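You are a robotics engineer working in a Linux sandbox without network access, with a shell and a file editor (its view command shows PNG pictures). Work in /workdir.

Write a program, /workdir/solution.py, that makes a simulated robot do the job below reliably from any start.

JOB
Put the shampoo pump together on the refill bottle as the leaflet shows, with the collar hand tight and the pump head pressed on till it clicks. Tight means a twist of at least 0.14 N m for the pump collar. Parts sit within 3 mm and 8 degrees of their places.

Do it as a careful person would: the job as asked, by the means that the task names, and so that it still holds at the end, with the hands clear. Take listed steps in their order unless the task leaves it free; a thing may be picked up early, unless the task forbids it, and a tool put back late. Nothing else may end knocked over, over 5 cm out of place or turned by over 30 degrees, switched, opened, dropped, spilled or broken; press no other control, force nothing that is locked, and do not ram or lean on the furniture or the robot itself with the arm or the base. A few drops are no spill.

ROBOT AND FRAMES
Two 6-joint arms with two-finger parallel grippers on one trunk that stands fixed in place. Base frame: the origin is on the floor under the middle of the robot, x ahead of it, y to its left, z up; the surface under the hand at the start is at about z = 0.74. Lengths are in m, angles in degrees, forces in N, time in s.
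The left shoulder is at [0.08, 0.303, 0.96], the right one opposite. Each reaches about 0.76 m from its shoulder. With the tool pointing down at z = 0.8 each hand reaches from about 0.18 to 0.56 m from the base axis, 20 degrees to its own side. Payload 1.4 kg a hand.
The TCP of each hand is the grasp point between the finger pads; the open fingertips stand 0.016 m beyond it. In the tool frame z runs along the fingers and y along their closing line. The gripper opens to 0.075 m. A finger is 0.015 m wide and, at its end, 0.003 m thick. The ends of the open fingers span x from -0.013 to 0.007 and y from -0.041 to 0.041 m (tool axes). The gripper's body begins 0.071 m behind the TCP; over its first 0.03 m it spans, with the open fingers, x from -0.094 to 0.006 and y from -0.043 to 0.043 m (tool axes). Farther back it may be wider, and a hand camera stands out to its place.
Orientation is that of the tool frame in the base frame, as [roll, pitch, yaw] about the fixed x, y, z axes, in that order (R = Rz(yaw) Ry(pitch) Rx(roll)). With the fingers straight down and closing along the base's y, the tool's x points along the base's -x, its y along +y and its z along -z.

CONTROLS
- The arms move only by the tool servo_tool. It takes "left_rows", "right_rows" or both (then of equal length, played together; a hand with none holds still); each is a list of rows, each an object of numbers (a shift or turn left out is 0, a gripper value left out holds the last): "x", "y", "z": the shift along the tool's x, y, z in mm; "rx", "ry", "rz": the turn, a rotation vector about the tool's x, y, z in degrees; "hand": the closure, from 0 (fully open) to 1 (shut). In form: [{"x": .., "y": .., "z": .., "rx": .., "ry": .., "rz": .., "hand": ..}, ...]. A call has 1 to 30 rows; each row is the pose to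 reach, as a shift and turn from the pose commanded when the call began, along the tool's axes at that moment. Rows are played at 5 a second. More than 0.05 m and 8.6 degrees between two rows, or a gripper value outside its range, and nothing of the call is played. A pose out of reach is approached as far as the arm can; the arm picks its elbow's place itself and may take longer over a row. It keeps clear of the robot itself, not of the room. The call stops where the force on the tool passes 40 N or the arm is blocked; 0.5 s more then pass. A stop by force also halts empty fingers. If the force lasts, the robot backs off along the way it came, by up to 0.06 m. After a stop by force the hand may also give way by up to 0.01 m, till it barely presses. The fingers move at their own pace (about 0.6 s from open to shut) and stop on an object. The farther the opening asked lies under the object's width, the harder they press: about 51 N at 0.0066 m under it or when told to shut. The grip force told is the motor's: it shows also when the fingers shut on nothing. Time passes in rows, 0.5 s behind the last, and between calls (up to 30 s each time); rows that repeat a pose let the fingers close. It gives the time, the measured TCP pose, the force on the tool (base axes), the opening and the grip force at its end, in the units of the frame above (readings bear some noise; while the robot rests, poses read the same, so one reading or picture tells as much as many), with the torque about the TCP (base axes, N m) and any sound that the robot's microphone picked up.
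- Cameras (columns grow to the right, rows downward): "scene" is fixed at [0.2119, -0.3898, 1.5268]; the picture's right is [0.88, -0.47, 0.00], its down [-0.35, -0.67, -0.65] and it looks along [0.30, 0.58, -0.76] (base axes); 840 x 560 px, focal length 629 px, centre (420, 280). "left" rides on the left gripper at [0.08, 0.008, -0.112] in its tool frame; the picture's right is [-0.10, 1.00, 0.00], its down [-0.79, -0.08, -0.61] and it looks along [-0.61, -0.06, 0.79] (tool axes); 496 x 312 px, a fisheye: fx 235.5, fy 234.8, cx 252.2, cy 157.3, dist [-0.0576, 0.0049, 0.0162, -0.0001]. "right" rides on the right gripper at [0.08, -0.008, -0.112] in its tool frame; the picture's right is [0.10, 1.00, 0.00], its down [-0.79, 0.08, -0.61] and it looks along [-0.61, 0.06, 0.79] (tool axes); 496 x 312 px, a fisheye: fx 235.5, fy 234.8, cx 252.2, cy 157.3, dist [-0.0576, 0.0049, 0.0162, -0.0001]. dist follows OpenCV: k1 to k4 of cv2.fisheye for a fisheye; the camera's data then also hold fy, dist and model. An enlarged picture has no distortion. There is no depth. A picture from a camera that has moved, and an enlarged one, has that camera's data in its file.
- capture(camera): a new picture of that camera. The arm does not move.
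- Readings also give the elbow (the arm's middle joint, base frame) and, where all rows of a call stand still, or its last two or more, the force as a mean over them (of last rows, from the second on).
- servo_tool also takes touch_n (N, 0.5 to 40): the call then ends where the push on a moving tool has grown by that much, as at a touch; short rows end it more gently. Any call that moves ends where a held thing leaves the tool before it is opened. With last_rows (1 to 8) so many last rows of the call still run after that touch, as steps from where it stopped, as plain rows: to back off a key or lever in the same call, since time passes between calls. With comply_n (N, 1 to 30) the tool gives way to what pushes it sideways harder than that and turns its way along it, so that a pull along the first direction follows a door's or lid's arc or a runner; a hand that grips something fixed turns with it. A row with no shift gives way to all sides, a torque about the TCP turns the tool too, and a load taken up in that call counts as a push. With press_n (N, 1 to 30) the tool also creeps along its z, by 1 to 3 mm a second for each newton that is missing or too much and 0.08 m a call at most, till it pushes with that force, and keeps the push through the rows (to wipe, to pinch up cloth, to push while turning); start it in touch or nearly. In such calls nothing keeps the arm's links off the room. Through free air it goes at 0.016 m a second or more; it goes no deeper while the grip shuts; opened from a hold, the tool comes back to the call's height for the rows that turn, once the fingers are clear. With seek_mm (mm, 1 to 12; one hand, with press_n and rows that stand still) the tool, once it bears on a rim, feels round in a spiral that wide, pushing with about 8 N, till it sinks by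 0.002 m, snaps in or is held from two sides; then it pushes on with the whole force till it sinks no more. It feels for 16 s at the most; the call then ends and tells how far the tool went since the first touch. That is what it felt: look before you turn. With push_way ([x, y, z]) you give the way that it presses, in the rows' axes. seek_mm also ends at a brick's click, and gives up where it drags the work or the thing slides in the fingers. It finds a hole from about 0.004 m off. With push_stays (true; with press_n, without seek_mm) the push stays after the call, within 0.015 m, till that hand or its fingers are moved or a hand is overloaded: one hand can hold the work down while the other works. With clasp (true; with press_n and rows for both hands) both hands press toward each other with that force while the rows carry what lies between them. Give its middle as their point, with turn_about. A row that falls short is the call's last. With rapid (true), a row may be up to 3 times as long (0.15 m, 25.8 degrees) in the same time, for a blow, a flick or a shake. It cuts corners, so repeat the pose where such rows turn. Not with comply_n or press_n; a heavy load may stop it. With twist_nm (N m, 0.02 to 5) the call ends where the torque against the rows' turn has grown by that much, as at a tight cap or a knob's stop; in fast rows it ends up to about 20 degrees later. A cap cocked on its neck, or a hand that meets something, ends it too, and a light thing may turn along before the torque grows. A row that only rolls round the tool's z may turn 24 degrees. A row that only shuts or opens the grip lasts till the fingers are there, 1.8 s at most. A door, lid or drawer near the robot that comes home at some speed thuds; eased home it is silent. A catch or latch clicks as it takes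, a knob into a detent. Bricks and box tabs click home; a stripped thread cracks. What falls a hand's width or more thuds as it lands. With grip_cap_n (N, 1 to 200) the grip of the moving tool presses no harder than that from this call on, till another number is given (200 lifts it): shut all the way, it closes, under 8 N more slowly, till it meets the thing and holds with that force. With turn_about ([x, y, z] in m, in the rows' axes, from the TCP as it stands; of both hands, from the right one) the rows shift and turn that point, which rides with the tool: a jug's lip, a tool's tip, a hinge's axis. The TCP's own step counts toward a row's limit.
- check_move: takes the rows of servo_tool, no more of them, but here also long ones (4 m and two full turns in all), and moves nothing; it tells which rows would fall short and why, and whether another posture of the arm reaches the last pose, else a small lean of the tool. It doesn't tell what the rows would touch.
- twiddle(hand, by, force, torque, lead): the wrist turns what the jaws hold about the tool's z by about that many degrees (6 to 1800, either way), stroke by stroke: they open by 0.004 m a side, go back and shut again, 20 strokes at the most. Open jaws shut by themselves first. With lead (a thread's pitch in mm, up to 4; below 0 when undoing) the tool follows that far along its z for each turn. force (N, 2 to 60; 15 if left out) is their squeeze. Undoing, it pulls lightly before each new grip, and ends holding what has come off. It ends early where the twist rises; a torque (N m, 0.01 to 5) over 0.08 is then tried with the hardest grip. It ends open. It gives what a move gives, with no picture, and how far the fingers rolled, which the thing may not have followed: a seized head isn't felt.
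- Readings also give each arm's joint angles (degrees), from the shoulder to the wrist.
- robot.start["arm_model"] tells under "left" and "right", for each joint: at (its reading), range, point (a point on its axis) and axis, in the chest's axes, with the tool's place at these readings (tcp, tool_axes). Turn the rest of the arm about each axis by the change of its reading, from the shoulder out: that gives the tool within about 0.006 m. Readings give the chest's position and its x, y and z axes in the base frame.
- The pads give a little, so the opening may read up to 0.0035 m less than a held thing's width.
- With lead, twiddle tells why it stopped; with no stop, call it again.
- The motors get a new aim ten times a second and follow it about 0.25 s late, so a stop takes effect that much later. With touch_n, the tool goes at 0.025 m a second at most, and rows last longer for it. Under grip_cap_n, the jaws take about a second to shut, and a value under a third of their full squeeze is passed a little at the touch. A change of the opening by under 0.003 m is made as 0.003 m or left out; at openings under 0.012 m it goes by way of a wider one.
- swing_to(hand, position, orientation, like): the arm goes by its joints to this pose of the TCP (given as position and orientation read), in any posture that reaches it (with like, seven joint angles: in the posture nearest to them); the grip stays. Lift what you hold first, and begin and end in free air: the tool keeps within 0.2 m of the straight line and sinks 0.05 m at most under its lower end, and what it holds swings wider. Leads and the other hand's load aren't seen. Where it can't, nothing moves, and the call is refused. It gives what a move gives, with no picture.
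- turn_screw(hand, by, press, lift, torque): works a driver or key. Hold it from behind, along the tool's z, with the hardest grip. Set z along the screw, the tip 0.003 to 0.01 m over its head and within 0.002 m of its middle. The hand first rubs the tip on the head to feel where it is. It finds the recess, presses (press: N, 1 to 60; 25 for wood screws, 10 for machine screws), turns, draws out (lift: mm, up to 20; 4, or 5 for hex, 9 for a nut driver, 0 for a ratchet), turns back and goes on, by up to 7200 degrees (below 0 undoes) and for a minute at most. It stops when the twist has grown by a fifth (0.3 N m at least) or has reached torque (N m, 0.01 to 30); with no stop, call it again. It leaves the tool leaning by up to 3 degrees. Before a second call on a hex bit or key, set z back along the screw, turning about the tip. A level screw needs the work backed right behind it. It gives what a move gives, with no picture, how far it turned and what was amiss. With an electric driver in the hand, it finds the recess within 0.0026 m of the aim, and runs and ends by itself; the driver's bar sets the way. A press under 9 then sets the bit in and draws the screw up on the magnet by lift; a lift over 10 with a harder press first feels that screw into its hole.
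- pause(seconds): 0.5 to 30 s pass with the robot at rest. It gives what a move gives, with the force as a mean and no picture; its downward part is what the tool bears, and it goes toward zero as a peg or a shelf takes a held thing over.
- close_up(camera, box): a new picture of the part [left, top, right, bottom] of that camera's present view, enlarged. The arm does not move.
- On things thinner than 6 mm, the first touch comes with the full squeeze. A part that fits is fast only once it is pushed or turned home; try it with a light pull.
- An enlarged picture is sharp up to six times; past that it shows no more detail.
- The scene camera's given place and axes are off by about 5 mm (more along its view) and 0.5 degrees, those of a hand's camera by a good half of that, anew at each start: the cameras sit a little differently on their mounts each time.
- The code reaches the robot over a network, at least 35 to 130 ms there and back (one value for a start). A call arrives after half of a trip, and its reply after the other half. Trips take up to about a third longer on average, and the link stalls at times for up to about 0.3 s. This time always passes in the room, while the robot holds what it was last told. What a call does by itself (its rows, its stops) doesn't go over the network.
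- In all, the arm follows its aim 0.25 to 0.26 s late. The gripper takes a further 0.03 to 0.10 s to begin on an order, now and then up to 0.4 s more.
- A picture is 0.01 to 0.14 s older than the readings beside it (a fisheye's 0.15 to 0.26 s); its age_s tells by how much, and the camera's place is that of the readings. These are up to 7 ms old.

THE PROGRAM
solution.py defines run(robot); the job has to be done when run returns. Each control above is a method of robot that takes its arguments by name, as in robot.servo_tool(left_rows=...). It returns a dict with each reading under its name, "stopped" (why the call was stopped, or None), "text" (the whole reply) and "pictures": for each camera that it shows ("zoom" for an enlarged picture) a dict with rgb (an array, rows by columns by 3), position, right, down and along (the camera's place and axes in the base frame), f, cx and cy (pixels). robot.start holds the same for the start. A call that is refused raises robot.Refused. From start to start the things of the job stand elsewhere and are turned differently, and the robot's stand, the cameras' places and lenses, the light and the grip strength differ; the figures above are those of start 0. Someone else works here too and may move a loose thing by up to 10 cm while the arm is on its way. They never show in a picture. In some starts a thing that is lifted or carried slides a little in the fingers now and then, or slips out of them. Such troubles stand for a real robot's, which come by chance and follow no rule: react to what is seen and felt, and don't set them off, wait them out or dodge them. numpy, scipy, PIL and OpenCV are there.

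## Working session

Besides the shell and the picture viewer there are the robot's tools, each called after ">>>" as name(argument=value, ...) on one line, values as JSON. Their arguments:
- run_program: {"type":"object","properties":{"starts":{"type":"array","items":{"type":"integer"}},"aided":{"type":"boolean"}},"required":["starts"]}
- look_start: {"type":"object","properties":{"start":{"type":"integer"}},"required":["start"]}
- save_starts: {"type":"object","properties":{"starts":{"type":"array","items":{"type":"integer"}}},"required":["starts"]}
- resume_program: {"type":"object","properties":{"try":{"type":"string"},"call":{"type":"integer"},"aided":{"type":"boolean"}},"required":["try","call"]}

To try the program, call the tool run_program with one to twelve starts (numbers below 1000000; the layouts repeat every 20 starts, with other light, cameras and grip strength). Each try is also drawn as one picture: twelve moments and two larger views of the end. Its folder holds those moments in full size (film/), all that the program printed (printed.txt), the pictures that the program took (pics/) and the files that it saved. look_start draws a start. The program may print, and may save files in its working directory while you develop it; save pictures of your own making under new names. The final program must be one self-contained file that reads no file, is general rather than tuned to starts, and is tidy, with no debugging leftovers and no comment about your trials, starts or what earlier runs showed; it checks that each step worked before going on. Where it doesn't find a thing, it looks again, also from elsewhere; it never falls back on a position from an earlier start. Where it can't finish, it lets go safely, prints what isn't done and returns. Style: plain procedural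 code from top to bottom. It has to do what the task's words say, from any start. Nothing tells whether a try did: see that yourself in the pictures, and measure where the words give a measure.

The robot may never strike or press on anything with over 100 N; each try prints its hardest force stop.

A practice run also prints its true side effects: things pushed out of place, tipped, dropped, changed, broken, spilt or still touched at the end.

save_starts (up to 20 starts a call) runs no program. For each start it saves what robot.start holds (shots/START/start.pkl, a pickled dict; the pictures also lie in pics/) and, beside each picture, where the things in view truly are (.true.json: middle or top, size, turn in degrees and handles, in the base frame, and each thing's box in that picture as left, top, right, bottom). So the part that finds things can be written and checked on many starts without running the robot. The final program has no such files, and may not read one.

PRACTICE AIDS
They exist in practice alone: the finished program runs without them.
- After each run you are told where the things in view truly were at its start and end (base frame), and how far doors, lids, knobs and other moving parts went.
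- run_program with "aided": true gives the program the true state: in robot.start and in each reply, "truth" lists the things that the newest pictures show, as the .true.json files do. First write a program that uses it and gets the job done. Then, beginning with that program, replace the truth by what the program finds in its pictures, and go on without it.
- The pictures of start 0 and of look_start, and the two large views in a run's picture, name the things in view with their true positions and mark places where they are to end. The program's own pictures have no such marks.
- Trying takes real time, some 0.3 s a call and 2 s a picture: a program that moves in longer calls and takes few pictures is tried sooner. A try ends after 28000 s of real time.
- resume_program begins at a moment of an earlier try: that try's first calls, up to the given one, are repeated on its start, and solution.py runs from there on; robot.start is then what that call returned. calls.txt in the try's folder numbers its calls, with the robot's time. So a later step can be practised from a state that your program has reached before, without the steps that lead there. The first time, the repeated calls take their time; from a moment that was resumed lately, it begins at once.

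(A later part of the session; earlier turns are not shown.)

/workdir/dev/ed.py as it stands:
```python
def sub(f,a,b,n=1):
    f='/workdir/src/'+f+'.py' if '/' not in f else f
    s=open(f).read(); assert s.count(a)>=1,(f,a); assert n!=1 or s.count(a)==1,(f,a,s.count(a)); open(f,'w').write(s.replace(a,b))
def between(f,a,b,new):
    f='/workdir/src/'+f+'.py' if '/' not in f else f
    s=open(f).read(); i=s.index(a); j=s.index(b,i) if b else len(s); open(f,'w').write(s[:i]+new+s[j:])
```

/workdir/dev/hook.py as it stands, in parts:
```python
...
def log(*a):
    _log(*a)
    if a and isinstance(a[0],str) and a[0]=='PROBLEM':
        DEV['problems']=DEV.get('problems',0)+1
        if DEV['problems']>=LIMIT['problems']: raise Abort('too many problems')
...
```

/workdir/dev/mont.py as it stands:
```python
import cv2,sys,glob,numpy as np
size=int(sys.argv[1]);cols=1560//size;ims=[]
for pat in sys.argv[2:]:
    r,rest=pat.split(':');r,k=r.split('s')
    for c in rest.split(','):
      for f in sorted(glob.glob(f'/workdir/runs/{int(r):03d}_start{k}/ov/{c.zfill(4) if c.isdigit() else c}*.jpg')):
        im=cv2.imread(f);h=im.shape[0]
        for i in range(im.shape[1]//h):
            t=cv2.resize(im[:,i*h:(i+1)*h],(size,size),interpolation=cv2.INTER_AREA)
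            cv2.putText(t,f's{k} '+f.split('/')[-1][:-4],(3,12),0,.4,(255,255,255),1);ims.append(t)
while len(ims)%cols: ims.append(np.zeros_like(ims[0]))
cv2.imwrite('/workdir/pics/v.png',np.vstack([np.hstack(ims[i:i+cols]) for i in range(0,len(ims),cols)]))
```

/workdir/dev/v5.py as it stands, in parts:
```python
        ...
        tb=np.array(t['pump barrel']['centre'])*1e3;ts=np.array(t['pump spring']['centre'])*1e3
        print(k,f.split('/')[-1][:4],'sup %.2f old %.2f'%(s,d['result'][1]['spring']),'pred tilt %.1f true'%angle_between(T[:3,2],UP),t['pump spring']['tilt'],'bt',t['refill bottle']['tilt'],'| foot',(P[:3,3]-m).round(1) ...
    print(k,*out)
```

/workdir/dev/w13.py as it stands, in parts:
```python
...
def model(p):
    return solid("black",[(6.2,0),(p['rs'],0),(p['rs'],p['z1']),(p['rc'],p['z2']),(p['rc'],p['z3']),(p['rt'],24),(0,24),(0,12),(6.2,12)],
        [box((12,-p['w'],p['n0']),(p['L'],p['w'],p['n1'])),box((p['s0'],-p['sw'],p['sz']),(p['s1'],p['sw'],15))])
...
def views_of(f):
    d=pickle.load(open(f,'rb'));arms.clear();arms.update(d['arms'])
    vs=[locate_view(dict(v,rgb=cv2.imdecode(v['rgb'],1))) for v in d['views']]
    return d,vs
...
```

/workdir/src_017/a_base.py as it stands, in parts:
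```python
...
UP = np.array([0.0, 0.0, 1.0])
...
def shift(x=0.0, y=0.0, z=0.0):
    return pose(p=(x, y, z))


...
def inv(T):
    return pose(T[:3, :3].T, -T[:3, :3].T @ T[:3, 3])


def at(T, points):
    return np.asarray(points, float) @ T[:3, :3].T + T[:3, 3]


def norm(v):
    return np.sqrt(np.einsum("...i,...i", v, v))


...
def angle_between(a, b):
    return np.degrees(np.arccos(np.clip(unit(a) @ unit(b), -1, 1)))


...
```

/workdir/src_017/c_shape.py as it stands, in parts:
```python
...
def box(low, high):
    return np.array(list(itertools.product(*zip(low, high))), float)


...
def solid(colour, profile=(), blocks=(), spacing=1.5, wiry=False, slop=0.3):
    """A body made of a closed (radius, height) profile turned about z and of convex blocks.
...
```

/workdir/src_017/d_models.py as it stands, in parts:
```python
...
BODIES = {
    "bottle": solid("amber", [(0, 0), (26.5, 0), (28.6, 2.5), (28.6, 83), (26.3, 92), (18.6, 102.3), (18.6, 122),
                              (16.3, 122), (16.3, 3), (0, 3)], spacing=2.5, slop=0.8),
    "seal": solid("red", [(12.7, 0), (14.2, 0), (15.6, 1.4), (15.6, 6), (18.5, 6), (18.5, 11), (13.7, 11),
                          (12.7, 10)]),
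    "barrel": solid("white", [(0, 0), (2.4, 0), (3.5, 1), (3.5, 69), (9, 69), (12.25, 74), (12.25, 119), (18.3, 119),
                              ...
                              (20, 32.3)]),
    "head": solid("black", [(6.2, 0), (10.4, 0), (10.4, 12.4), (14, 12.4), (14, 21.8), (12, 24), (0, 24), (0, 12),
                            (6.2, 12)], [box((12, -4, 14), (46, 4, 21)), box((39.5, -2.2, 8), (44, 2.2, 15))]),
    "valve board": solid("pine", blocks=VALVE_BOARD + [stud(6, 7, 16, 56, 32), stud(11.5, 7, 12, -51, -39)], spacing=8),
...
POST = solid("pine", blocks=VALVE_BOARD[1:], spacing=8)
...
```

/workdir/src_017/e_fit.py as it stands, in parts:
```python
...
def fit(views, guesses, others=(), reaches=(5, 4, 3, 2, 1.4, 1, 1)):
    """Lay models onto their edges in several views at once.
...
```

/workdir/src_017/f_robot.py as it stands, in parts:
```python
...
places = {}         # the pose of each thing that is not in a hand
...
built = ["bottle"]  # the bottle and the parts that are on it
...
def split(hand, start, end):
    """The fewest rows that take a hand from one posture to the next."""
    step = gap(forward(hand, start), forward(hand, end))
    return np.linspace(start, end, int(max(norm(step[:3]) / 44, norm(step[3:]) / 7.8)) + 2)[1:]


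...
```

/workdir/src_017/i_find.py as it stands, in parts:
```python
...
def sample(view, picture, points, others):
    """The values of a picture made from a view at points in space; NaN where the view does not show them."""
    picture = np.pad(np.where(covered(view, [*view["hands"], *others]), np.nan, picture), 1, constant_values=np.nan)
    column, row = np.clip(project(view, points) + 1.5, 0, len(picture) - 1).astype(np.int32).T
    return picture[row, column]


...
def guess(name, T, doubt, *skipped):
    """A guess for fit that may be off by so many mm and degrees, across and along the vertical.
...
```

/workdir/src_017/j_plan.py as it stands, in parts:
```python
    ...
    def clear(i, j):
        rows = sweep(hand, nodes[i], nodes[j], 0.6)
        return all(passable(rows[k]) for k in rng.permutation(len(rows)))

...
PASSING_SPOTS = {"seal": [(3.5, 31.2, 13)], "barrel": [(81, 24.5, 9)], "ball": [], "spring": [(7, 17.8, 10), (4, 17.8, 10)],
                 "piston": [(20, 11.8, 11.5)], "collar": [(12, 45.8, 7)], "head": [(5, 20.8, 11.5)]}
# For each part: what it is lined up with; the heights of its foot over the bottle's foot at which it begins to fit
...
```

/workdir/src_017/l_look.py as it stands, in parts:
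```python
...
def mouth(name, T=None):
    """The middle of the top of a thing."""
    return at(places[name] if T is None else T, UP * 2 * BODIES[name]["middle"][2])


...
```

```bash
cd /workdir/dev; python3 w13.py rs=10.1 n0=14.7 n1=21.9 L=45.5 w=4.1 s0=39 sz=9 z1=10.4; cat > w14.py <<'E'
from w13 import *
import random
new=dict(P,rs=10.1,n0=14.7,n1=21.9,L=45.5,w=4.1,s0=39,sz=9,z1=10.4)
for kv in sys.argv[1:]: k,v=kv.split('=');new[k]=float(v)
M=[model(P),model(new)]
sel=[c for c in C if c[1] and c[2]['tilt']<12 and 'piston' in c[0]]
random.seed(0);sel=sorted(random.sample(sel,50),key=lambda c:c[0]);E=[]
box_=box((-14,-14,0),(46,14,24))
for f,held,t,T in sel:
    d,vs=views_of(f);row=[]
    others=[(BODIES[n] if n!='post' else POST,U,m) for n,U,m in d['others'] if n]
    places.clear();places.update(d['places']);built[:]=d['built']
    for body in M:
        g={n:(guess('bottle',x[1],np.ones(4),'head','piston')[0] if n=='bottle' else body if n=='head' else BODIES[n],*x[1:]) for n,x in d['guesses'].items()}
        poses,sup,_=fit(vs,g,others);T=poses['head']
        row+=[angle_between(T[:3,2],UP)-t['tilt'],np.ptp(at(T,box_)[:,2])-1e3*np.ptp(t['foot_top_z']),sup['head']]
    E.append(row);print(f[8:28],t['tilt'],np.round(row,2))
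E=np.array(E);print(E.mean(0),np.sqrt((E**2).mean(0)))
E
python3 w14.py | tail -52
```

```text
final
  nozzle +x              n 7  -0.03 +- 0.53
  nozzle +z              n 6  0.14 +- 0.36
  nozzle -z              n 3  -0.07 +- 0.11
  nozzle y               n 8  0.07 +- 0.19
  r10.1 z-0 diag         n 3  0.00 +- 0.09
  r10.1 z-0 down         n 2  0.10 +- 0.08
  r10.1 z-1 diag         n 6  0.07 +- 0.16
  r10.1 z-1 side         n12  -0.16 +- 0.33
  r10.1 z0 diag          n 6  0.11 +- 0.06
  r10.1 z0 down          n 6  0.06 +- 0.13
  r10.7 z11 down         n 3  -1.44 +- 0.87
  r12.0 z11 down         n 2  -0.11 +- 0.24
  r12.0 z24 diag         n 6  -0.01 +- 0.07
  r12.0 z24 up           n 7  -0.17 +- 0.43
  r12.5 z23 diag         n 9  -0.15 +- 0.17
  r13.3 z12 down         n 4  -0.43 +- 0.10
  r13.5 z22 diag         n 9  0.05 +- 0.21
  r14.0 z-1 diag         n 8  -0.17 +- 0.18
  r14.0 z-1 side         n12  -0.03 +- 0.07
  r14.0 z12 diag         n 5  -0.26 +- 0.10
  r14.0 z22 diag         n 6  -0.05 +- 0.14
  r14.9 z15 down         n 3  -0.16 +- 0.07
  r14.9 z22 up           n 3  0.32 +- 0.05
  spout +x               n 6  0.12 +- 0.55
  spout -x               n 3  0.17 +- 0.15
  spout -z               n 4  -0.44 +- 0.12
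  spout y                n 5  -0.05 +- 0.26
board
  nozzle +x              n18  -0.22 +- 0.32
  nozzle +z              n10  0.35 +- 0.28
  nozzle y               n34  0.05 +- 0.40
  r10.1 z-0 diag         n 6  0.11 +- 0.15
  r10.1 z-1 diag         n18  -0.02 +- 0.24
  r10.1 z-1 side         n26  -0.17 +- 0.49
  r10.1 z0 diag          n12  0.05 +- 0.07
  r10.1 z0 down          n 2  0.31 +- 0.28
  r12.0 z24 diag         n24  0.03 +- 0.11
  r12.0 z24 up           n16  0.04 +- 0.13
  r12.5 z23 diag         n20  0.03 +- 0.10
  r13.5 z22 diag         n18  0.01 +- 0.08
  r14.0 z-1 diag         n36  -0.17 +- 0.31
  r14.0 z-1 side         n37  -0.01 +- 0.24
  r14.0 z12 diag         n21  -0.16 +- 0.10
  r14.0 z22 diag         n29  -0.21 +- 0.27
  r14.9 z-1 diag         n 3  0.07 +- 0.20
  r14.9 z-1 side         n 7  0.48 +- 0.40
  r14.9 z22 diag         n 6  0.18 +- 0.22
  spout +x               n12  0.07 +- 0.51
  spout -z               n 2  -1.05 +- 0.26
  spout y                n23  0.47 +- 0.42
016_start41/ov/0561_ 2 [-0.79 -0.65  0.62 -0.51 -0.29  0.66]
016_start41/ov/0601_ 0 [0.12 0.13 0.61 0.38 0.42 0.65]
016_start41/ov/0612_ 1 [-0.28 -1.2   0.59  0.44 -0.34  0.64]
016_start41/ov/0622_ 2 [-0.29 -0.15  0.63  0.28  0.58  0.67]
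016_start43/ov/0572_ 2 [-1.21 -2.1   0.67 -1.08 -1.94  0.75]
016_start44/ov/0544_ 2 [-1.51 -1.44  0.71 -1.22 -1.1   0.81]
016_start44/ov/0589_ 3 [-2.68 -2.63  0.7  -1.55 -1.46  0.78]
016_start51/ov/0535_ 1 [ 0.42  0.51  0.72 -0.39 -0.46  0.78]
016_start55/ov/0476_ 3 [-2.12 -2.33  0.69 -1.82 -1.69  0.72]
016_start55/ov/0482_ 2 [-1.08 -2.45  0.71 -1.04 -1.92  0.78]
016_start55/ov/0505_ 2 [-0.06 -0.75  0.69 -0.55 -0.77  0.75]
016_start55/ov/0508_ 4 [-2.69 -3.21  0.67 -2.28 -2.36  0.69]
016_start55/ov/0541_ 4 [-3.01 -2.86  0.73 -2.13 -1.86  0.74]
016_start55/ov/0602_ 3 [-1.2  -1.48  0.57 -1.14 -1.41  0.68]
016_start55/ov/0614_ 3 [-0.84 -1.76  0.58 -0.51 -0.79  0.67]
016_start57/ov/0557_ 1 [0.65 0.49 0.67 0.25 0.25 0.75]
016_start57/ov/0569_ 0 [0.73 0.7  0.66 0.41 0.43 0.7 ]
016_start57/ov/0623_ 1 [-0.47 -0.72  0.66 -0.32 -0.54  0.7 ]
016_start57/ov/0629_ 1 [-0.25 -0.51  0.65 -0.16 -0.42  0.67]
017_start61/ov/0615_ 0 [ 0.17 -0.81  0.78  0.37 -0.59  0.79]
017_start62/ov/0629_ 3 [1.69 2.09 0.62 1.01 1.49 0.63]
017_start65/ov/0540_ 3 [-0.85  0.43  0.62 -1.92 -0.75  0.7 ]
017_start65/ov/0543_ 4 [-2.68 -3.61  0.63 -1.75 -2.43  0.64]
017_start65/ov/0581_ 2 [-1.04 -0.96  0.57 -0.43 -0.2   0.63]
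017_start65/ov/0590_ 3 [-1.47 -0.86  0.58 -1.45 -0.48  0.57]
017_start65/ov/0646_ 2 [-0.81 -0.96  0.64 -1.04 -0.97  0.66]
017_start65/ov/0677_ 2 [-1.3  -2.54  0.69 -1.01 -1.86  0.71]
017_start65/ov/0710_ 3 [-2.03 -2.14  0.64 -2.25 -2.25  0.65]
017_start65/ov/0716_ 3 [-2.24 -2.13  0.65 -2.37 -2.36  0.68]
017_start65/ov/0743_ 4 [-2.56 -3.61  0.64 -1.98 -2.68  0.66]
017_start65/ov/0763_ 3 [-2.18 -2.35  0.66 -1.96 -1.9   0.68]
017_start65/ov/0772_ 3 [-2.15 -3.48  0.61 -1.93 -2.78  0.65]
017_start65/ov/0775_ 3 [-2.35 -2.4   0.64 -1.76 -1.89  0.7 ]
017_start65/ov/0812_ 3 [-1.96 -2.29  0.67 -1.73 -1.64  0.69]
017_start65/ov/0846_ 2 [-0.5  -0.4   0.71 -1.17 -1.52  0.74]
017_start66/ov/0500_ 2 [-0.6  -0.8   0.66 -1.08 -1.    0.78]
017_start67/ov/0544_ 2 [-1.63 -1.57  0.76 -1.29 -1.23  0.8 ]
017_start69/ov/0584_ 8 [-6.92 -6.46  0.59 -6.64 -5.55  0.61]
017_start69/ov/0597_ 9 [-8.83 -7.8   0.54 -5.07 -3.53  0.59]
017_start69/ov/0609_ 9 [-0.73 -0.63  0.63 -1.15 -0.72  0.69]
017_start69/ov/0618_ 2 [-1.08 -1.21  0.73 -0.84 -0.82  0.73]
017_start70/ov/0532_ 3 [-2.18 -1.44  0.64 -1.72 -0.58  0.77]
017_start73/ov/0492_ 2 [ 0.67  1.97  0.75 -0.32  0.92  0.78]
017_start73/ov/0499_ 3 [-1.78 -2.36  0.77 -1.41 -1.39  0.82]
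017_start73/ov/0523_ 4 [-2.21 -3.4   0.75 -1.72 -2.42  0.78]
017_start73/ov/0526_ 3 [-2.27 -2.23  0.79 -1.38 -1.25  0.83]
017_start73/ov/0545_ 5 [-0.62 -0.09  0.79 -1.2  -0.66  0.81]
017_start76/ov/0539_ 4 [-1.62 -1.53  0.68 -0.5  -0.07  0.74]
017_start79/ov/0502_ 2 [-1.66 -1.61  0.69 -0.39 -0.18  0.76]
017_start79/ov/0511_ 1 [ 0.21  0.2   0.66 -0.21 -0.13  0.74]
[-1.4  -1.55  0.67 -1.18 -1.14  0.71] [2.2  2.33 0.67 1.74 1.65 0.71]
```

```bash
cd /workdir/dev; python3 w14.py n0=15 n1=22.1 sz=9.7 rs=10 z1=10.8 z2=12.7 | tail -1 & python3 w14.py n0=15.3 n1=22.4 sz=10 rs=10 z1=10.8 z2=12.7 | tail -1;  wait; python3 w13.py rs=10 n0=15 n1=22.1 L=45.5 w=4.1 s0=39 sz=9.7 z1=10.8 z2=12.7
```

```text
[-1.4  -1.55  0.67 -0.96 -0.87  0.71] [2.2  2.33 0.67 1.48 1.33 0.72]
[-1.4  -1.55  0.67 -0.79 -0.66  0.71] [2.2  2.33 0.67 1.34 1.15 0.71]
final
  nozzle +x              n 7  -0.01 +- 0.51
  nozzle +z              n 6  0.10 +- 0.34
  nozzle -z              n 3  0.03 +- 0.13
  nozzle y               n 8  0.10 +- 0.16
  r10.0 z-0 diag         n 3  0.08 +- 0.09
  r10.0 z-0 down         n 2  0.09 +- 0.02
  r10.0 z-1 diag         n 6  0.14 +- 0.16
  r10.0 z-1 side         n12  -0.03 +- 0.33
  r10.0 z0 diag          n 6  0.13 +- 0.10
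  r10.0 z0 down          n 6  0.11 +- 0.07
  r10.7 z11 down         n 4  -0.37 +- 0.82
  r12.0 z12 down         n 3  0.06 +- 0.17
  r12.0 z24 diag         n 6  0.00 +- 0.08
  r12.0 z24 up           n 6  -0.14 +- 0.38
  r12.5 z23 diag         n 9  -0.11 +- 0.15
  r13.3 z12 down         n 4  -0.22 +- 0.11
  r13.5 z22 diag         n 9  0.02 +- 0.25
  r14.0 z-1 diag         n 8  -0.09 +- 0.14
  r14.0 z-1 side         n12  -0.03 +- 0.10
  r14.0 z13 diag         n 5  -0.12 +- 0.08
  r14.0 z22 diag         n 6  -0.06 +- 0.14
  r14.9 z15 down         n 3  -0.01 +- 0.07
  r14.9 z22 up           n 3  0.31 +- 0.02
  spout +x               n 6  0.00 +- 0.63
  spout -x               n 3  0.19 +- 0.08
  spout -z               n 5  0.15 +- 0.12
  spout y                n 5  0.12 +- 0.16
board
  nozzle +x              n18  -0.22 +- 0.25
  nozzle +z              n10  0.19 +- 0.25
  nozzle y               n34  0.06 +- 0.42
  r10.0 z-0 diag         n 5  0.06 +- 0.04
  r10.0 z-1 diag         n18  0.02 +- 0.13
  r10.0 z-1 side         n26  -0.29 +- 0.50
  r10.0 z0 diag          n16  0.08 +- 0.07
  r10.0 z0 down          n 2  0.19 +- 0.15
  r12.0 z24 diag         n23  0.02 +- 0.09
  r12.0 z24 up           n16  0.06 +- 0.11
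  r12.5 z23 diag         n20  0.02 +- 0.09
  r13.4 z-1 side         n 2  0.01 +- 0.20
  r13.5 z22 diag         n19  -0.01 +- 0.10
  r14.0 z-1 diag         n36  -0.13 +- 0.36
  r14.0 z-1 side         n37  -0.01 +- 0.21
  r14.0 z13 diag         n21  -0.09 +- 0.08
  r14.0 z22 diag         n30  -0.17 +- 0.27
  r14.9 z-1 side         n 7  -0.03 +- 0.33
  r14.9 z22 diag         n 6  0.02 +- 0.26
  spout +x               n13  0.27 +- 0.41
  spout -z               n 2  -0.45 +- 0.25
  spout y                n25  0.55 +- 0.55
```

```bash
cd /workdir; PYTHONPATH=dev python3 - <<'E'
from ed import *
sub('d_models','''    "head": solid("black", [(6.2, 0), (10.4, 0), (10.4, 12.4), (14, 12.4), (14, 21.8), (12, 24), (0, 24), (0, 12),
                            (6.2, 12)], [box((12, -4, 14), (46, 4, 21)), box((39.5, -2.2, 8), (44, 2.2, 15))]),''',
'''    "head": solid("black", [(6.2, 0), (10, 0), (10, 10.8), (14, 12.8), (14, 21.8), (12, 24), (0, 24), (0, 12),
                            (6.2, 12)], [box((12, -4, 15.2), (45.4, 4, 22.3)), box((39, -2.4, 10), (44, 2.4, 16))]),''')
sub('j_plan','"head": [(5, 20.8, 11.5)]','"head": [(5, 20, 11.5)]')
E
cd dev; cat > w15.py <<'E'
from w13 import *
import re
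for f in sorted(glob.glob('../runs/017_start*/log.txt')):
    L=open(f).read();L=L[L.index('CHECKPOINT tighten'):]
    for m in re.finditer(r'(\d+) \d+s   lowered to <\[(.*?)\].*?off \[(.*?)\].*\n.*TRUTH head \[(.*?)\] (.*?) age',L):
        g=glob.glob(f[:-7]+'ov/%04d*head.pkl'%int(m[1]))[0];d,vs=views_of(g)
        others=[(BODIES[n] if n!='post' else POST,U,mm) for n,U,mm in d['others'] if n]
        places.clear();places.update(d['places']);built[:]=d['built']
        gs={n:(guess('bottle',x[1],np.ones(4),'head','piston')[0] if n=='bottle' else BODIES[n],*x[1:]) for n,x in d['guesses'].items()}
        poses,sup,_=fit(vs,gs,others);B=poses['bottle'];B=shift(*mouth('bottle',B)-122*UP);T=inv(B)@poses['head']
        print(f[17:19],m[1],'old %s new %.1f'%(m[2].split()[2],T[2,3]),'off %.1f'%norm((poses['head'][:3,3]-mouth('piston',poses['piston']))[:2]),'piston top %.1f'%(mouth('piston',poses['piston'])[2]-B[2,3]),'tilt %.1f'%angle_between(T[:3,2],UP),'sup %.2f'%sup['piston'],'|',m[4].split()[2],m[5])
E
python3 w15.py
```

```text
60 541 old 173.4 new 173.2 off 0.2 piston top 175.4 tilt 1.4 sup 0.90 | 925. tilt 2 yaw -102.00 z [172. 198.]
61 615 old 172.9 new 172.8 off 0.3 piston top 175.3 tilt 0.5 sup 0.89 | 925. tilt 0 yaw -68.00 z [173. 198.]
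62 615 old 174.1 new 173.5 off 0.5 piston top 175.8 tilt 2.0 sup 0.86 | 925. tilt 3 yaw -102.00 z [172. 199.]
63 522 old 173.7 new 173.4 off 0.3 piston top 175.2 tilt 1.5 sup 0.95 | 926. tilt 1 yaw -71.00 z [173. 198.]
65 558 old 175.1 new 174.9 off 2.8 piston top 174.5 tilt 2.6 sup 0.89 | 927. tilt 4 yaw -76.00 z [173. 200.]
65 567 old 174.8 new 174.7 off 1.4 piston top 174.5 tilt 0.9 sup 0.88 | 927. tilt 1 yaw -77.00 z [174. 199.]
65 578 old 173.6 new 173.4 off 3.3 piston top 174.8 tilt 1.8 sup 0.94 | 925. tilt 1 yaw -77.00 z [173. 198.]
65 593 old 174.9 new 174.7 off 2.3 piston top 174.2 tilt 1.8 sup 0.92 | 927. tilt 3 yaw -75.00 z [173. 200.]
65 608 old 175.2 new 175.0 off 3.6 piston top 174.2 tilt 2.8 sup 0.89 | 927. tilt 3 yaw -75.00 z [174. 200.]
65 627 old 173.9 new 173.7 off 4.6 piston top 175.2 tilt 3.5 sup 1.00 | 925. tilt 2 yaw -77.00 z [172. 199.]
65 649 old 173.6 new 173.3 off 3.5 piston top 174.7 tilt 1.1 sup 0.89 | 925. tilt 1 yaw -77.00 z [173. 198.]
65 688 old 174.1 new 173.8 off 1.5 piston top 175.6 tilt 1.7 sup 1.00 | 925. tilt 2 yaw -78.00 z [172. 199.]
65 701 old 175.3 new 175.0 off 1.1 piston top 174.4 tilt 1.5 sup 0.89 | 926. tilt 3 yaw -77.00 z [173. 200.]
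65 713 old 175.5 new 175.2 off 3.8 piston top 176.4 tilt 1.0 sup 0.87 | 927. tilt 3 yaw -77.00 z [174. 200.]
65 728 old 174.9 new 174.7 off 1.5 piston top 174.5 tilt 1.4 sup 0.86 | 926. tilt 3 yaw -78.00 z [173. 200.]
65 757 old 175.7 new 175.4 off 2.5 piston top 174.7 tilt 2.3 sup 0.98 | 927. tilt 4 yaw -78.00 z [173. 201.]
65 775 old 174.9 new 174.7 off 1.3 piston top 174.6 tilt 1.6 sup 0.91 | 926. tilt 3 yaw -79.00 z [173. 200.]
65 787 old 175.2 new 174.9 off 0.5 piston top 174.5 tilt 1.6 sup 0.91 | 926. tilt 3 yaw -79.00 z [173. 200.]
65 827 old 173.9 new 173.6 off 0.4 piston top 175.0 tilt 1.8 sup 0.95 | 925. tilt 3 yaw -78.00 z [172. 199.]
66 516 old 173.6 new 173.3 off 0.2 piston top 175.4 tilt 2.5 sup 0.96 | 925. tilt 2 yaw -106.00 z [172. 199.]
67 550 old 173.2 new 172.8 off 0.1 piston top 175.6 tilt 2.2 sup 0.96 | 925. tilt 3 yaw -108.00 z [171. 198.]
69 590 old 175.1 new 174.7 off 3.1 piston top 176.3 tilt 4.3 sup 0.97 | 927. tilt 9 yaw -103.00 z [171. 203.]
69 600 old 175.2 new 174.8 off 3.0 piston top 176.1 tilt 4.3 sup 0.94 | 927. tilt 9 yaw -103.00 z [171. 203.]
69 606 old 175.5 new 175.0 off 3.1 piston top 176.3 tilt 4.5 sup 0.95 | 927. tilt 8 yaw -103.00 z [171. 202.]
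69 621 old 173.5 new 173.5 off 0.1 piston top 175.4 tilt 0.8 sup 0.97 | 926. tilt 1 yaw -106.00 z [174. 198.]
70 522 old 173.8 new 173.4 off 0.4 piston top 175.4 tilt 2.8 sup 0.99 | 925. tilt 4 yaw -56.00 z [171. 199.]
73 502 old 175.3 new 174.9 off 2.6 piston top 174.7 tilt 2.1 sup 0.92 | 927. tilt 3 yaw -75.00 z [173. 200.]
73 526 old 173.8 new 173.5 off 0.3 piston top 175.5 tilt 2.3 sup 0.93 | 925. tilt 3 yaw -75.00 z [172. 199.]
76 548 old 173.3 new 173.1 off 0.4 piston top 175.9 tilt 2.1 sup 0.94 | 925. tilt 3 yaw -85.00 z [171. 198.]
79 514 old 173.4 new 173.1 off 0.8 piston top 175.4 tilt 1.1 sup 0.87 | 925. tilt 1 yaw -59.00 z [173. 198.]
```

```bash
cd /workdir; awk '$1>=527' runs/017_start65/log.txt | grep -E -A2 "lowered" | grep -v "^--" | cut -c1-170 | head -50; python3 dev/mont.py 496 "017s65:578,627,649"
```

```text
558 950s   lowered to <[ -2.4   2.3 175.1] z[ 0.03 -0.03  1.  ] y0> off [1.19 2.33] [-1.10, -0.60, 1.20]
558 950s    TRUTH head [392. -19. 927.] tilt 4 yaw -76.00 z [173. 200.] age 0 
558 950s    TRUTH bottle [385.  -2. 801.] tilt 0 yaw -77.00 z [  0. 122.] age 0 err [ 3.88 -4.78  0.36] tilt 0.00 
567 958s   lowered to <[  1.5   0.3 174.8] z[ 0.   -0.01  1.  ] y0> off [ 0.94 -1.56] [-3.30, -1.50, 0.50]
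567 958s    TRUTH head [391. -23. 927.] tilt 1 yaw -77.00 z [174. 199.] age 0 
567 958s    TRUTH bottle [385.  -2. 801.] tilt 0 yaw -77.00 z [  0. 122.] age 0 err [ 2.65 -2.83 -0.01] tilt 0.00 
578 968s   lowered to <[ -2.8   1.5 173.6] z[0.02 0.01 1.  ] y-2> off [-1.47  2.42] [1.20, -0.30, 2.50]
578 968s    TRUTH head [390. -19. 925.] tilt 1 yaw -77.00 z [173. 198.] age 0 
578 968s    TRUTH bottle [385.  -2. 801.] tilt 0 yaw -77.00 z [  0. 122.] age 0 err [ 2.31 -3.52  0.11] tilt 0.00 
593 1001s   lowered to <[ -2.1   0.4 174.9] z[ 0.01 -0.02  1.  ] y1> off [-0.41  2.04] [-3.20, -2.40, 1.70]
593 1001s    TRUTH head [391. -20. 927.] tilt 3 yaw -75.00 z [173. 200.] age 0 
593 1001s    TRUTH bottle [385.  -2. 801.] tilt 0 yaw -77.00 z [  0. 122.] age 0 err [ 3.32 -3.51 -0.26] tilt 0.00 
608 1034s   lowered to <[ -1.6   1.8 175.2] z[ 0.01 -0.04  1.  ] y2> off [2.11 2.92] [-1.70, -1.00, 2.00]
608 1034s    TRUTH head [392. -20. 927.] tilt 3 yaw -75.00 z [174. 200.] age 0 
608 1034s    TRUTH bottle [385.  -2. 801.] tilt 0 yaw -77.00 z [  0. 122.] age 0 err [ 3.88 -3.81 -0.04] tilt 0.00 
627 1059s   lowered to <[ -3.7   0.6 173.9] z[0.03 0.03 1.  ] y-2> off [-1.26  3.36] [-4.00, -1.20, -0.50]
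627 1059s    TRUTH head [390. -17. 925.] tilt 2 yaw -77.00 z [172. 199.] age 0 
627 1059s    TRUTH bottle [385.  -2. 801.] tilt 0 yaw -77.00 z [  0. 122.] age 0 err [ 3.06 -3.85 -0.25] tilt 0.00 
649 1090s   lowered to <[ -2.2   2.5 173.6] z[ 0.   -0.01  1.  ] y-0> off [-1.4  2.3] [0.80, 0.30, 2.00]
649 1090s    TRUTH head [391. -19. 925.] tilt 1 yaw -77.00 z [173. 198.] age 0 
649 1090s    TRUTH bottle [385.  -2. 801.] tilt 0 yaw -77.00 z [  0. 122.] age 0 err [ 2.12 -3.34 -0.13] tilt 0.00 
688 1171s   lowered to <[ -3.6  -1.6 174.1] z[0.   0.01 1.  ] y-1> off [-0.9   0.97] [-1.00, -0.30, 2.30]
688 1171s    TRUTH head [389. -17. 925.] tilt 2 yaw -78.00 z [172. 199.] age 0 
688 1171s    TRUTH bottle [385.  -2. 801.] tilt 0 yaw -77.00 z [  0. 122.] age 0 err [ 4.99 -3.33 -0.22] tilt 0.00 
701 1183s   lowered to <[ -2.1   0.7 175.3] z[0. 0. 1.] y1> off [-0.93  0.86] [-4.10, -1.30, 1.40]
701 1183s    TRUTH head [391. -18. 926.] tilt 3 yaw -77.00 z [173. 200.] age 0 
701 1183s    TRUTH bottle [385.  -2. 801.] tilt 0 yaw -77.00 z [  0. 122.] age 0 err [ 4.94 -3.28 -0.04] tilt 0.00 
713 1195s   lowered to <[  0.1   3.8 175.5] z[-0.01 -0.01  1.  ] y1> off [ 3.74 -0.68] [-3.30, -1.40, 0.80]
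713 1195s    TRUTH head [394. -19. 927.] tilt 3 yaw -77.00 z [174. 200.] age 0 
713 1195s    TRUTH bottle [385.  -2. 801.] tilt 0 yaw -77.00 z [  0. 122.] age 0 err [ 4.83 -3.5  -0.53] tilt 0.00 
728 1209s   lowered to <[ -0.2  -0.4 174.9] z[-0. -0.  1.] y-0> off [-1.55 -0.77] [-2.40, -1.90, 1.20]
728 1209s    TRUTH head [390. -20. 926.] tilt 3 yaw -78.00 z [173. 200.] age 0 
728 1209s    TRUTH bottle [385.  -2. 801.] tilt 0 yaw -77.00 z [  0. 122.] age 0 err [ 3.66 -1.75  0.18] tilt 0.00 
757 1236s   lowered to <[ -3.3   2.3 175.7] z[ 0.01 -0.01  1.  ] y-0> off [0.5  2.54] [-3.00, -2.50, 1.00]
757 1236s    TRUTH head [392. -16. 927.] tilt 4 yaw -78.00 z [173. 201.] age 0 
757 1236s    TRUTH bottle [385.  -2. 801.] tilt 0 yaw -77.00 z [  0. 122.] age 0 err [ 3.55 -1.82  0.01] tilt 0.00 
775 1253s   lowered to <[ -1.    0.6 174.9] z[-0.01  0.01  1.  ] y-1> off [-1.02 -0.19] [-3.40, -2.70, 1.00]
775 1253s    TRUTH head [391. -19. 926.] tilt 3 yaw -79.00 z [173. 200.] age 0 
775 1253s    TRUTH bottle [385.  -2. 801.] tilt 0 yaw -77.00 z [  0. 122.] age 0 err [ 3.19 -1.98  0.42] tilt 0.00 
787 1265s   lowered to <[ -1.4   1.5 175.2] z[0. 0. 1.] y-1> off [0.35 0.54] [-2.00, -1.00, 1.00]
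787 1265s    TRUTH head [392. -18. 926.] tilt 3 yaw -79.00 z [173. 200.] age 0 
787 1265s    TRUTH bottle [385.  -2. 801.] tilt 0 yaw -77.00 z [  0. 122.] age 0 err [ 3.53 -1.93  0.13] tilt 0.00 
827 1352s   lowered to <[ -0.7   2.1 173.9] z[ 0.   -0.01  1.  ] y-0> off [-0.03 -0.77] [-3.20, -0.80, 1.10]
827 1352s    TRUTH head [390. -17. 925.] tilt 3 yaw -78.00 z [172. 199.] age 0 
827 1352s    TRUTH bottle [385.  -2. 801.] tilt 0 yaw -77.00 z [  0. 122.] age 0 err [0.91 0.65 0.63] tilt 0.00 
```

View /workdir/pics/v.png

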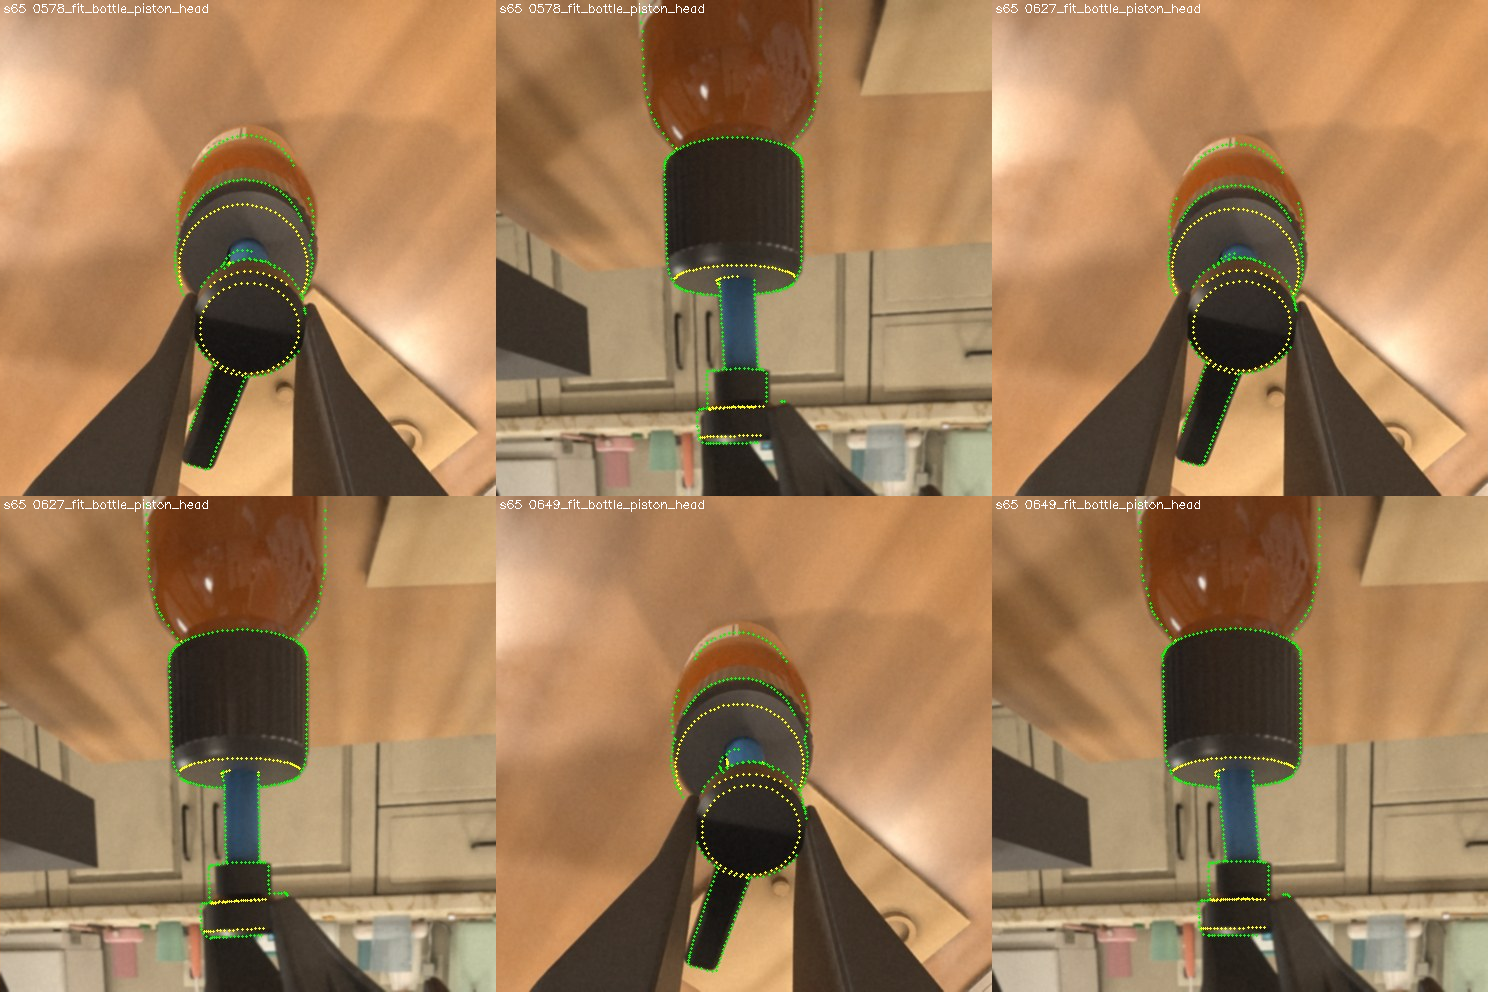

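```bash
cd /workdir; sed -n 90,140p src/c_shape.py; grep -n "def guess" -A16 src/i_find.py; grep -n "outline(" src/*.py; grep -n "visible_edges(" src/*.py
```

```text
        rows, columns = body["field"].shape
        i, j = np.minimum(np.maximum(z, 0), rows - 1), np.minimum(r, columns - 1)
        d = body["field"][(i + 0.5).astype(int), (j + 0.5).astype(int)] + 0.9 * CELL * np.hypot(z - i, r - j)
    for planes in body["planes"]:
        d = np.minimum(d, (points @ planes[:, :3].T + planes[:, 3]).max(-1))
    return d


def outline(body, eye):
    """The edges that face an eye in the body's frame: points, tangents, outward ways, and which are contours."""
    point, tangent, first, second = body["edges"].transpose(1, 0, 2)
    sight = unit(eye - point)
    a, b = (sight * first).sum(1), (sight * second).sum(1)
    contour = (a > 0) != (b > 0)
    keep = contour | ((np.minimum(a, b) > 0.2) & ((first * second).sum(1) < 0.8))
    rows = [(point[keep], tangent[keep], (first + second)[keep], contour[keep])]
    ring, away = body["profile"], np.hypot(eye[0], eye[1])
    for start, end, (out, up) in zip(ring, np.roll(ring, -1, 0), body["normals"]):
        c = (out * start[0] + up * (start[1] - eye[2])) / (out * away + 1e-9)
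        if out > 0.05 and abs(c) < 1:
            along = dots(start, end, body["spacing"])
            for a in heading(eye) * RAD + np.arccos(c) * np.array([-1, 1]):
                frame, ones = np.array([[np.cos(a), np.sin(a), 0], UP]), np.ones((len(along), 1))
                rows.append((along @ frame, ones * ([-up, out] @ frame), ones * ([out, up] @ frame), ones[:, 0] > 0))
    return [np.concatenate(column) for column in zip(*rows)]


def hidden(points, eye, body, T, margin):
    """Which points have the body at T, grown by margin, between them and the eye."""
    points, eye = at(inv(T), points), at(inv(T), eye)
    way, length = unit(eye - points), norm(eye - points)
    nearest = ((body["middle"] - points) * way).sum(1)
    half = (body["radius"] + max(margin, 0)) ** 2 - norm(body["middle"] - points) ** 2 + nearest ** 2
    half = np.sqrt(np.maximum(half, 0))
    t, end = np.maximum(nearest - half, 0.7), np.minimum(nearest + half, length)
    blocked = np.zeros(len(points), bool)
    live = np.flatnonzero(t < end)
    while len(live):
        d = distance(body, points[live] + t[live, None] * way[live]) - margin
        blocked[live[d < 0]] = True
        t[live] += np.maximum(d, 1.2)
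        live = live[(d >= 0) & (t[live] < end[live])]
    return blocked
168:def guess(name, T, doubt, *skipped):
169-    """A guess for fit that may be off by so many mm and degrees, across and along the vertical.
170-
171-    On the bottle ride the parts that show there, leaving out the named ones.
172-    """
173-    across, high, tilt, yaw = doubt
174-    frame = shift(*at(T, LOOKS[name]["middle"]))
175-    riders = [(BODIES[part], inv(places["bottle"]) @ places[part]) for part in built[1:]
176-              if name == "bottle" and part not in ("ball", "spring", *skipped)]
177-    return dict(LOOKS[name], riders=riders), T, frame, np.array([across, across, high, tilt, tilt, yaw], float)
178-
179-
180-def find(views, name, region=WORKSPACE):
181-    """Search the views for a thing. Returns its likeliest pose and the share of its edges that they bear out."""
182-    others = around(name, *BOARDS) + [(POST, places[BOARDS[0]], 1)]
183-    doubt = {"bottle": (5, 3, 0.3, 0.01), "ball": (3, 3, 0.01, 0.01), "spring": (4, 3, 0.01, 12)}.get(name, (4, 3, 12, 12))
184-    results = [(0, None, 0)]
src/c_shape.py:98:def outline(body, eye):
src/e_fit.py:55:    points, tangents, outward, contour = outline(body, at(inv(T), eye))
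src/e_fit.py:52:def visible_edges(view, body, T, others):
src/e_fit.py:151:            points, tangents, across, free = visible_edges(seen, body, T, [*view["hands"], *others, *rest])
src/i_find.py:163:        points = visible_edges(view, LOOKS[name], T, [*view["hands"], *around(name)])[0]
```

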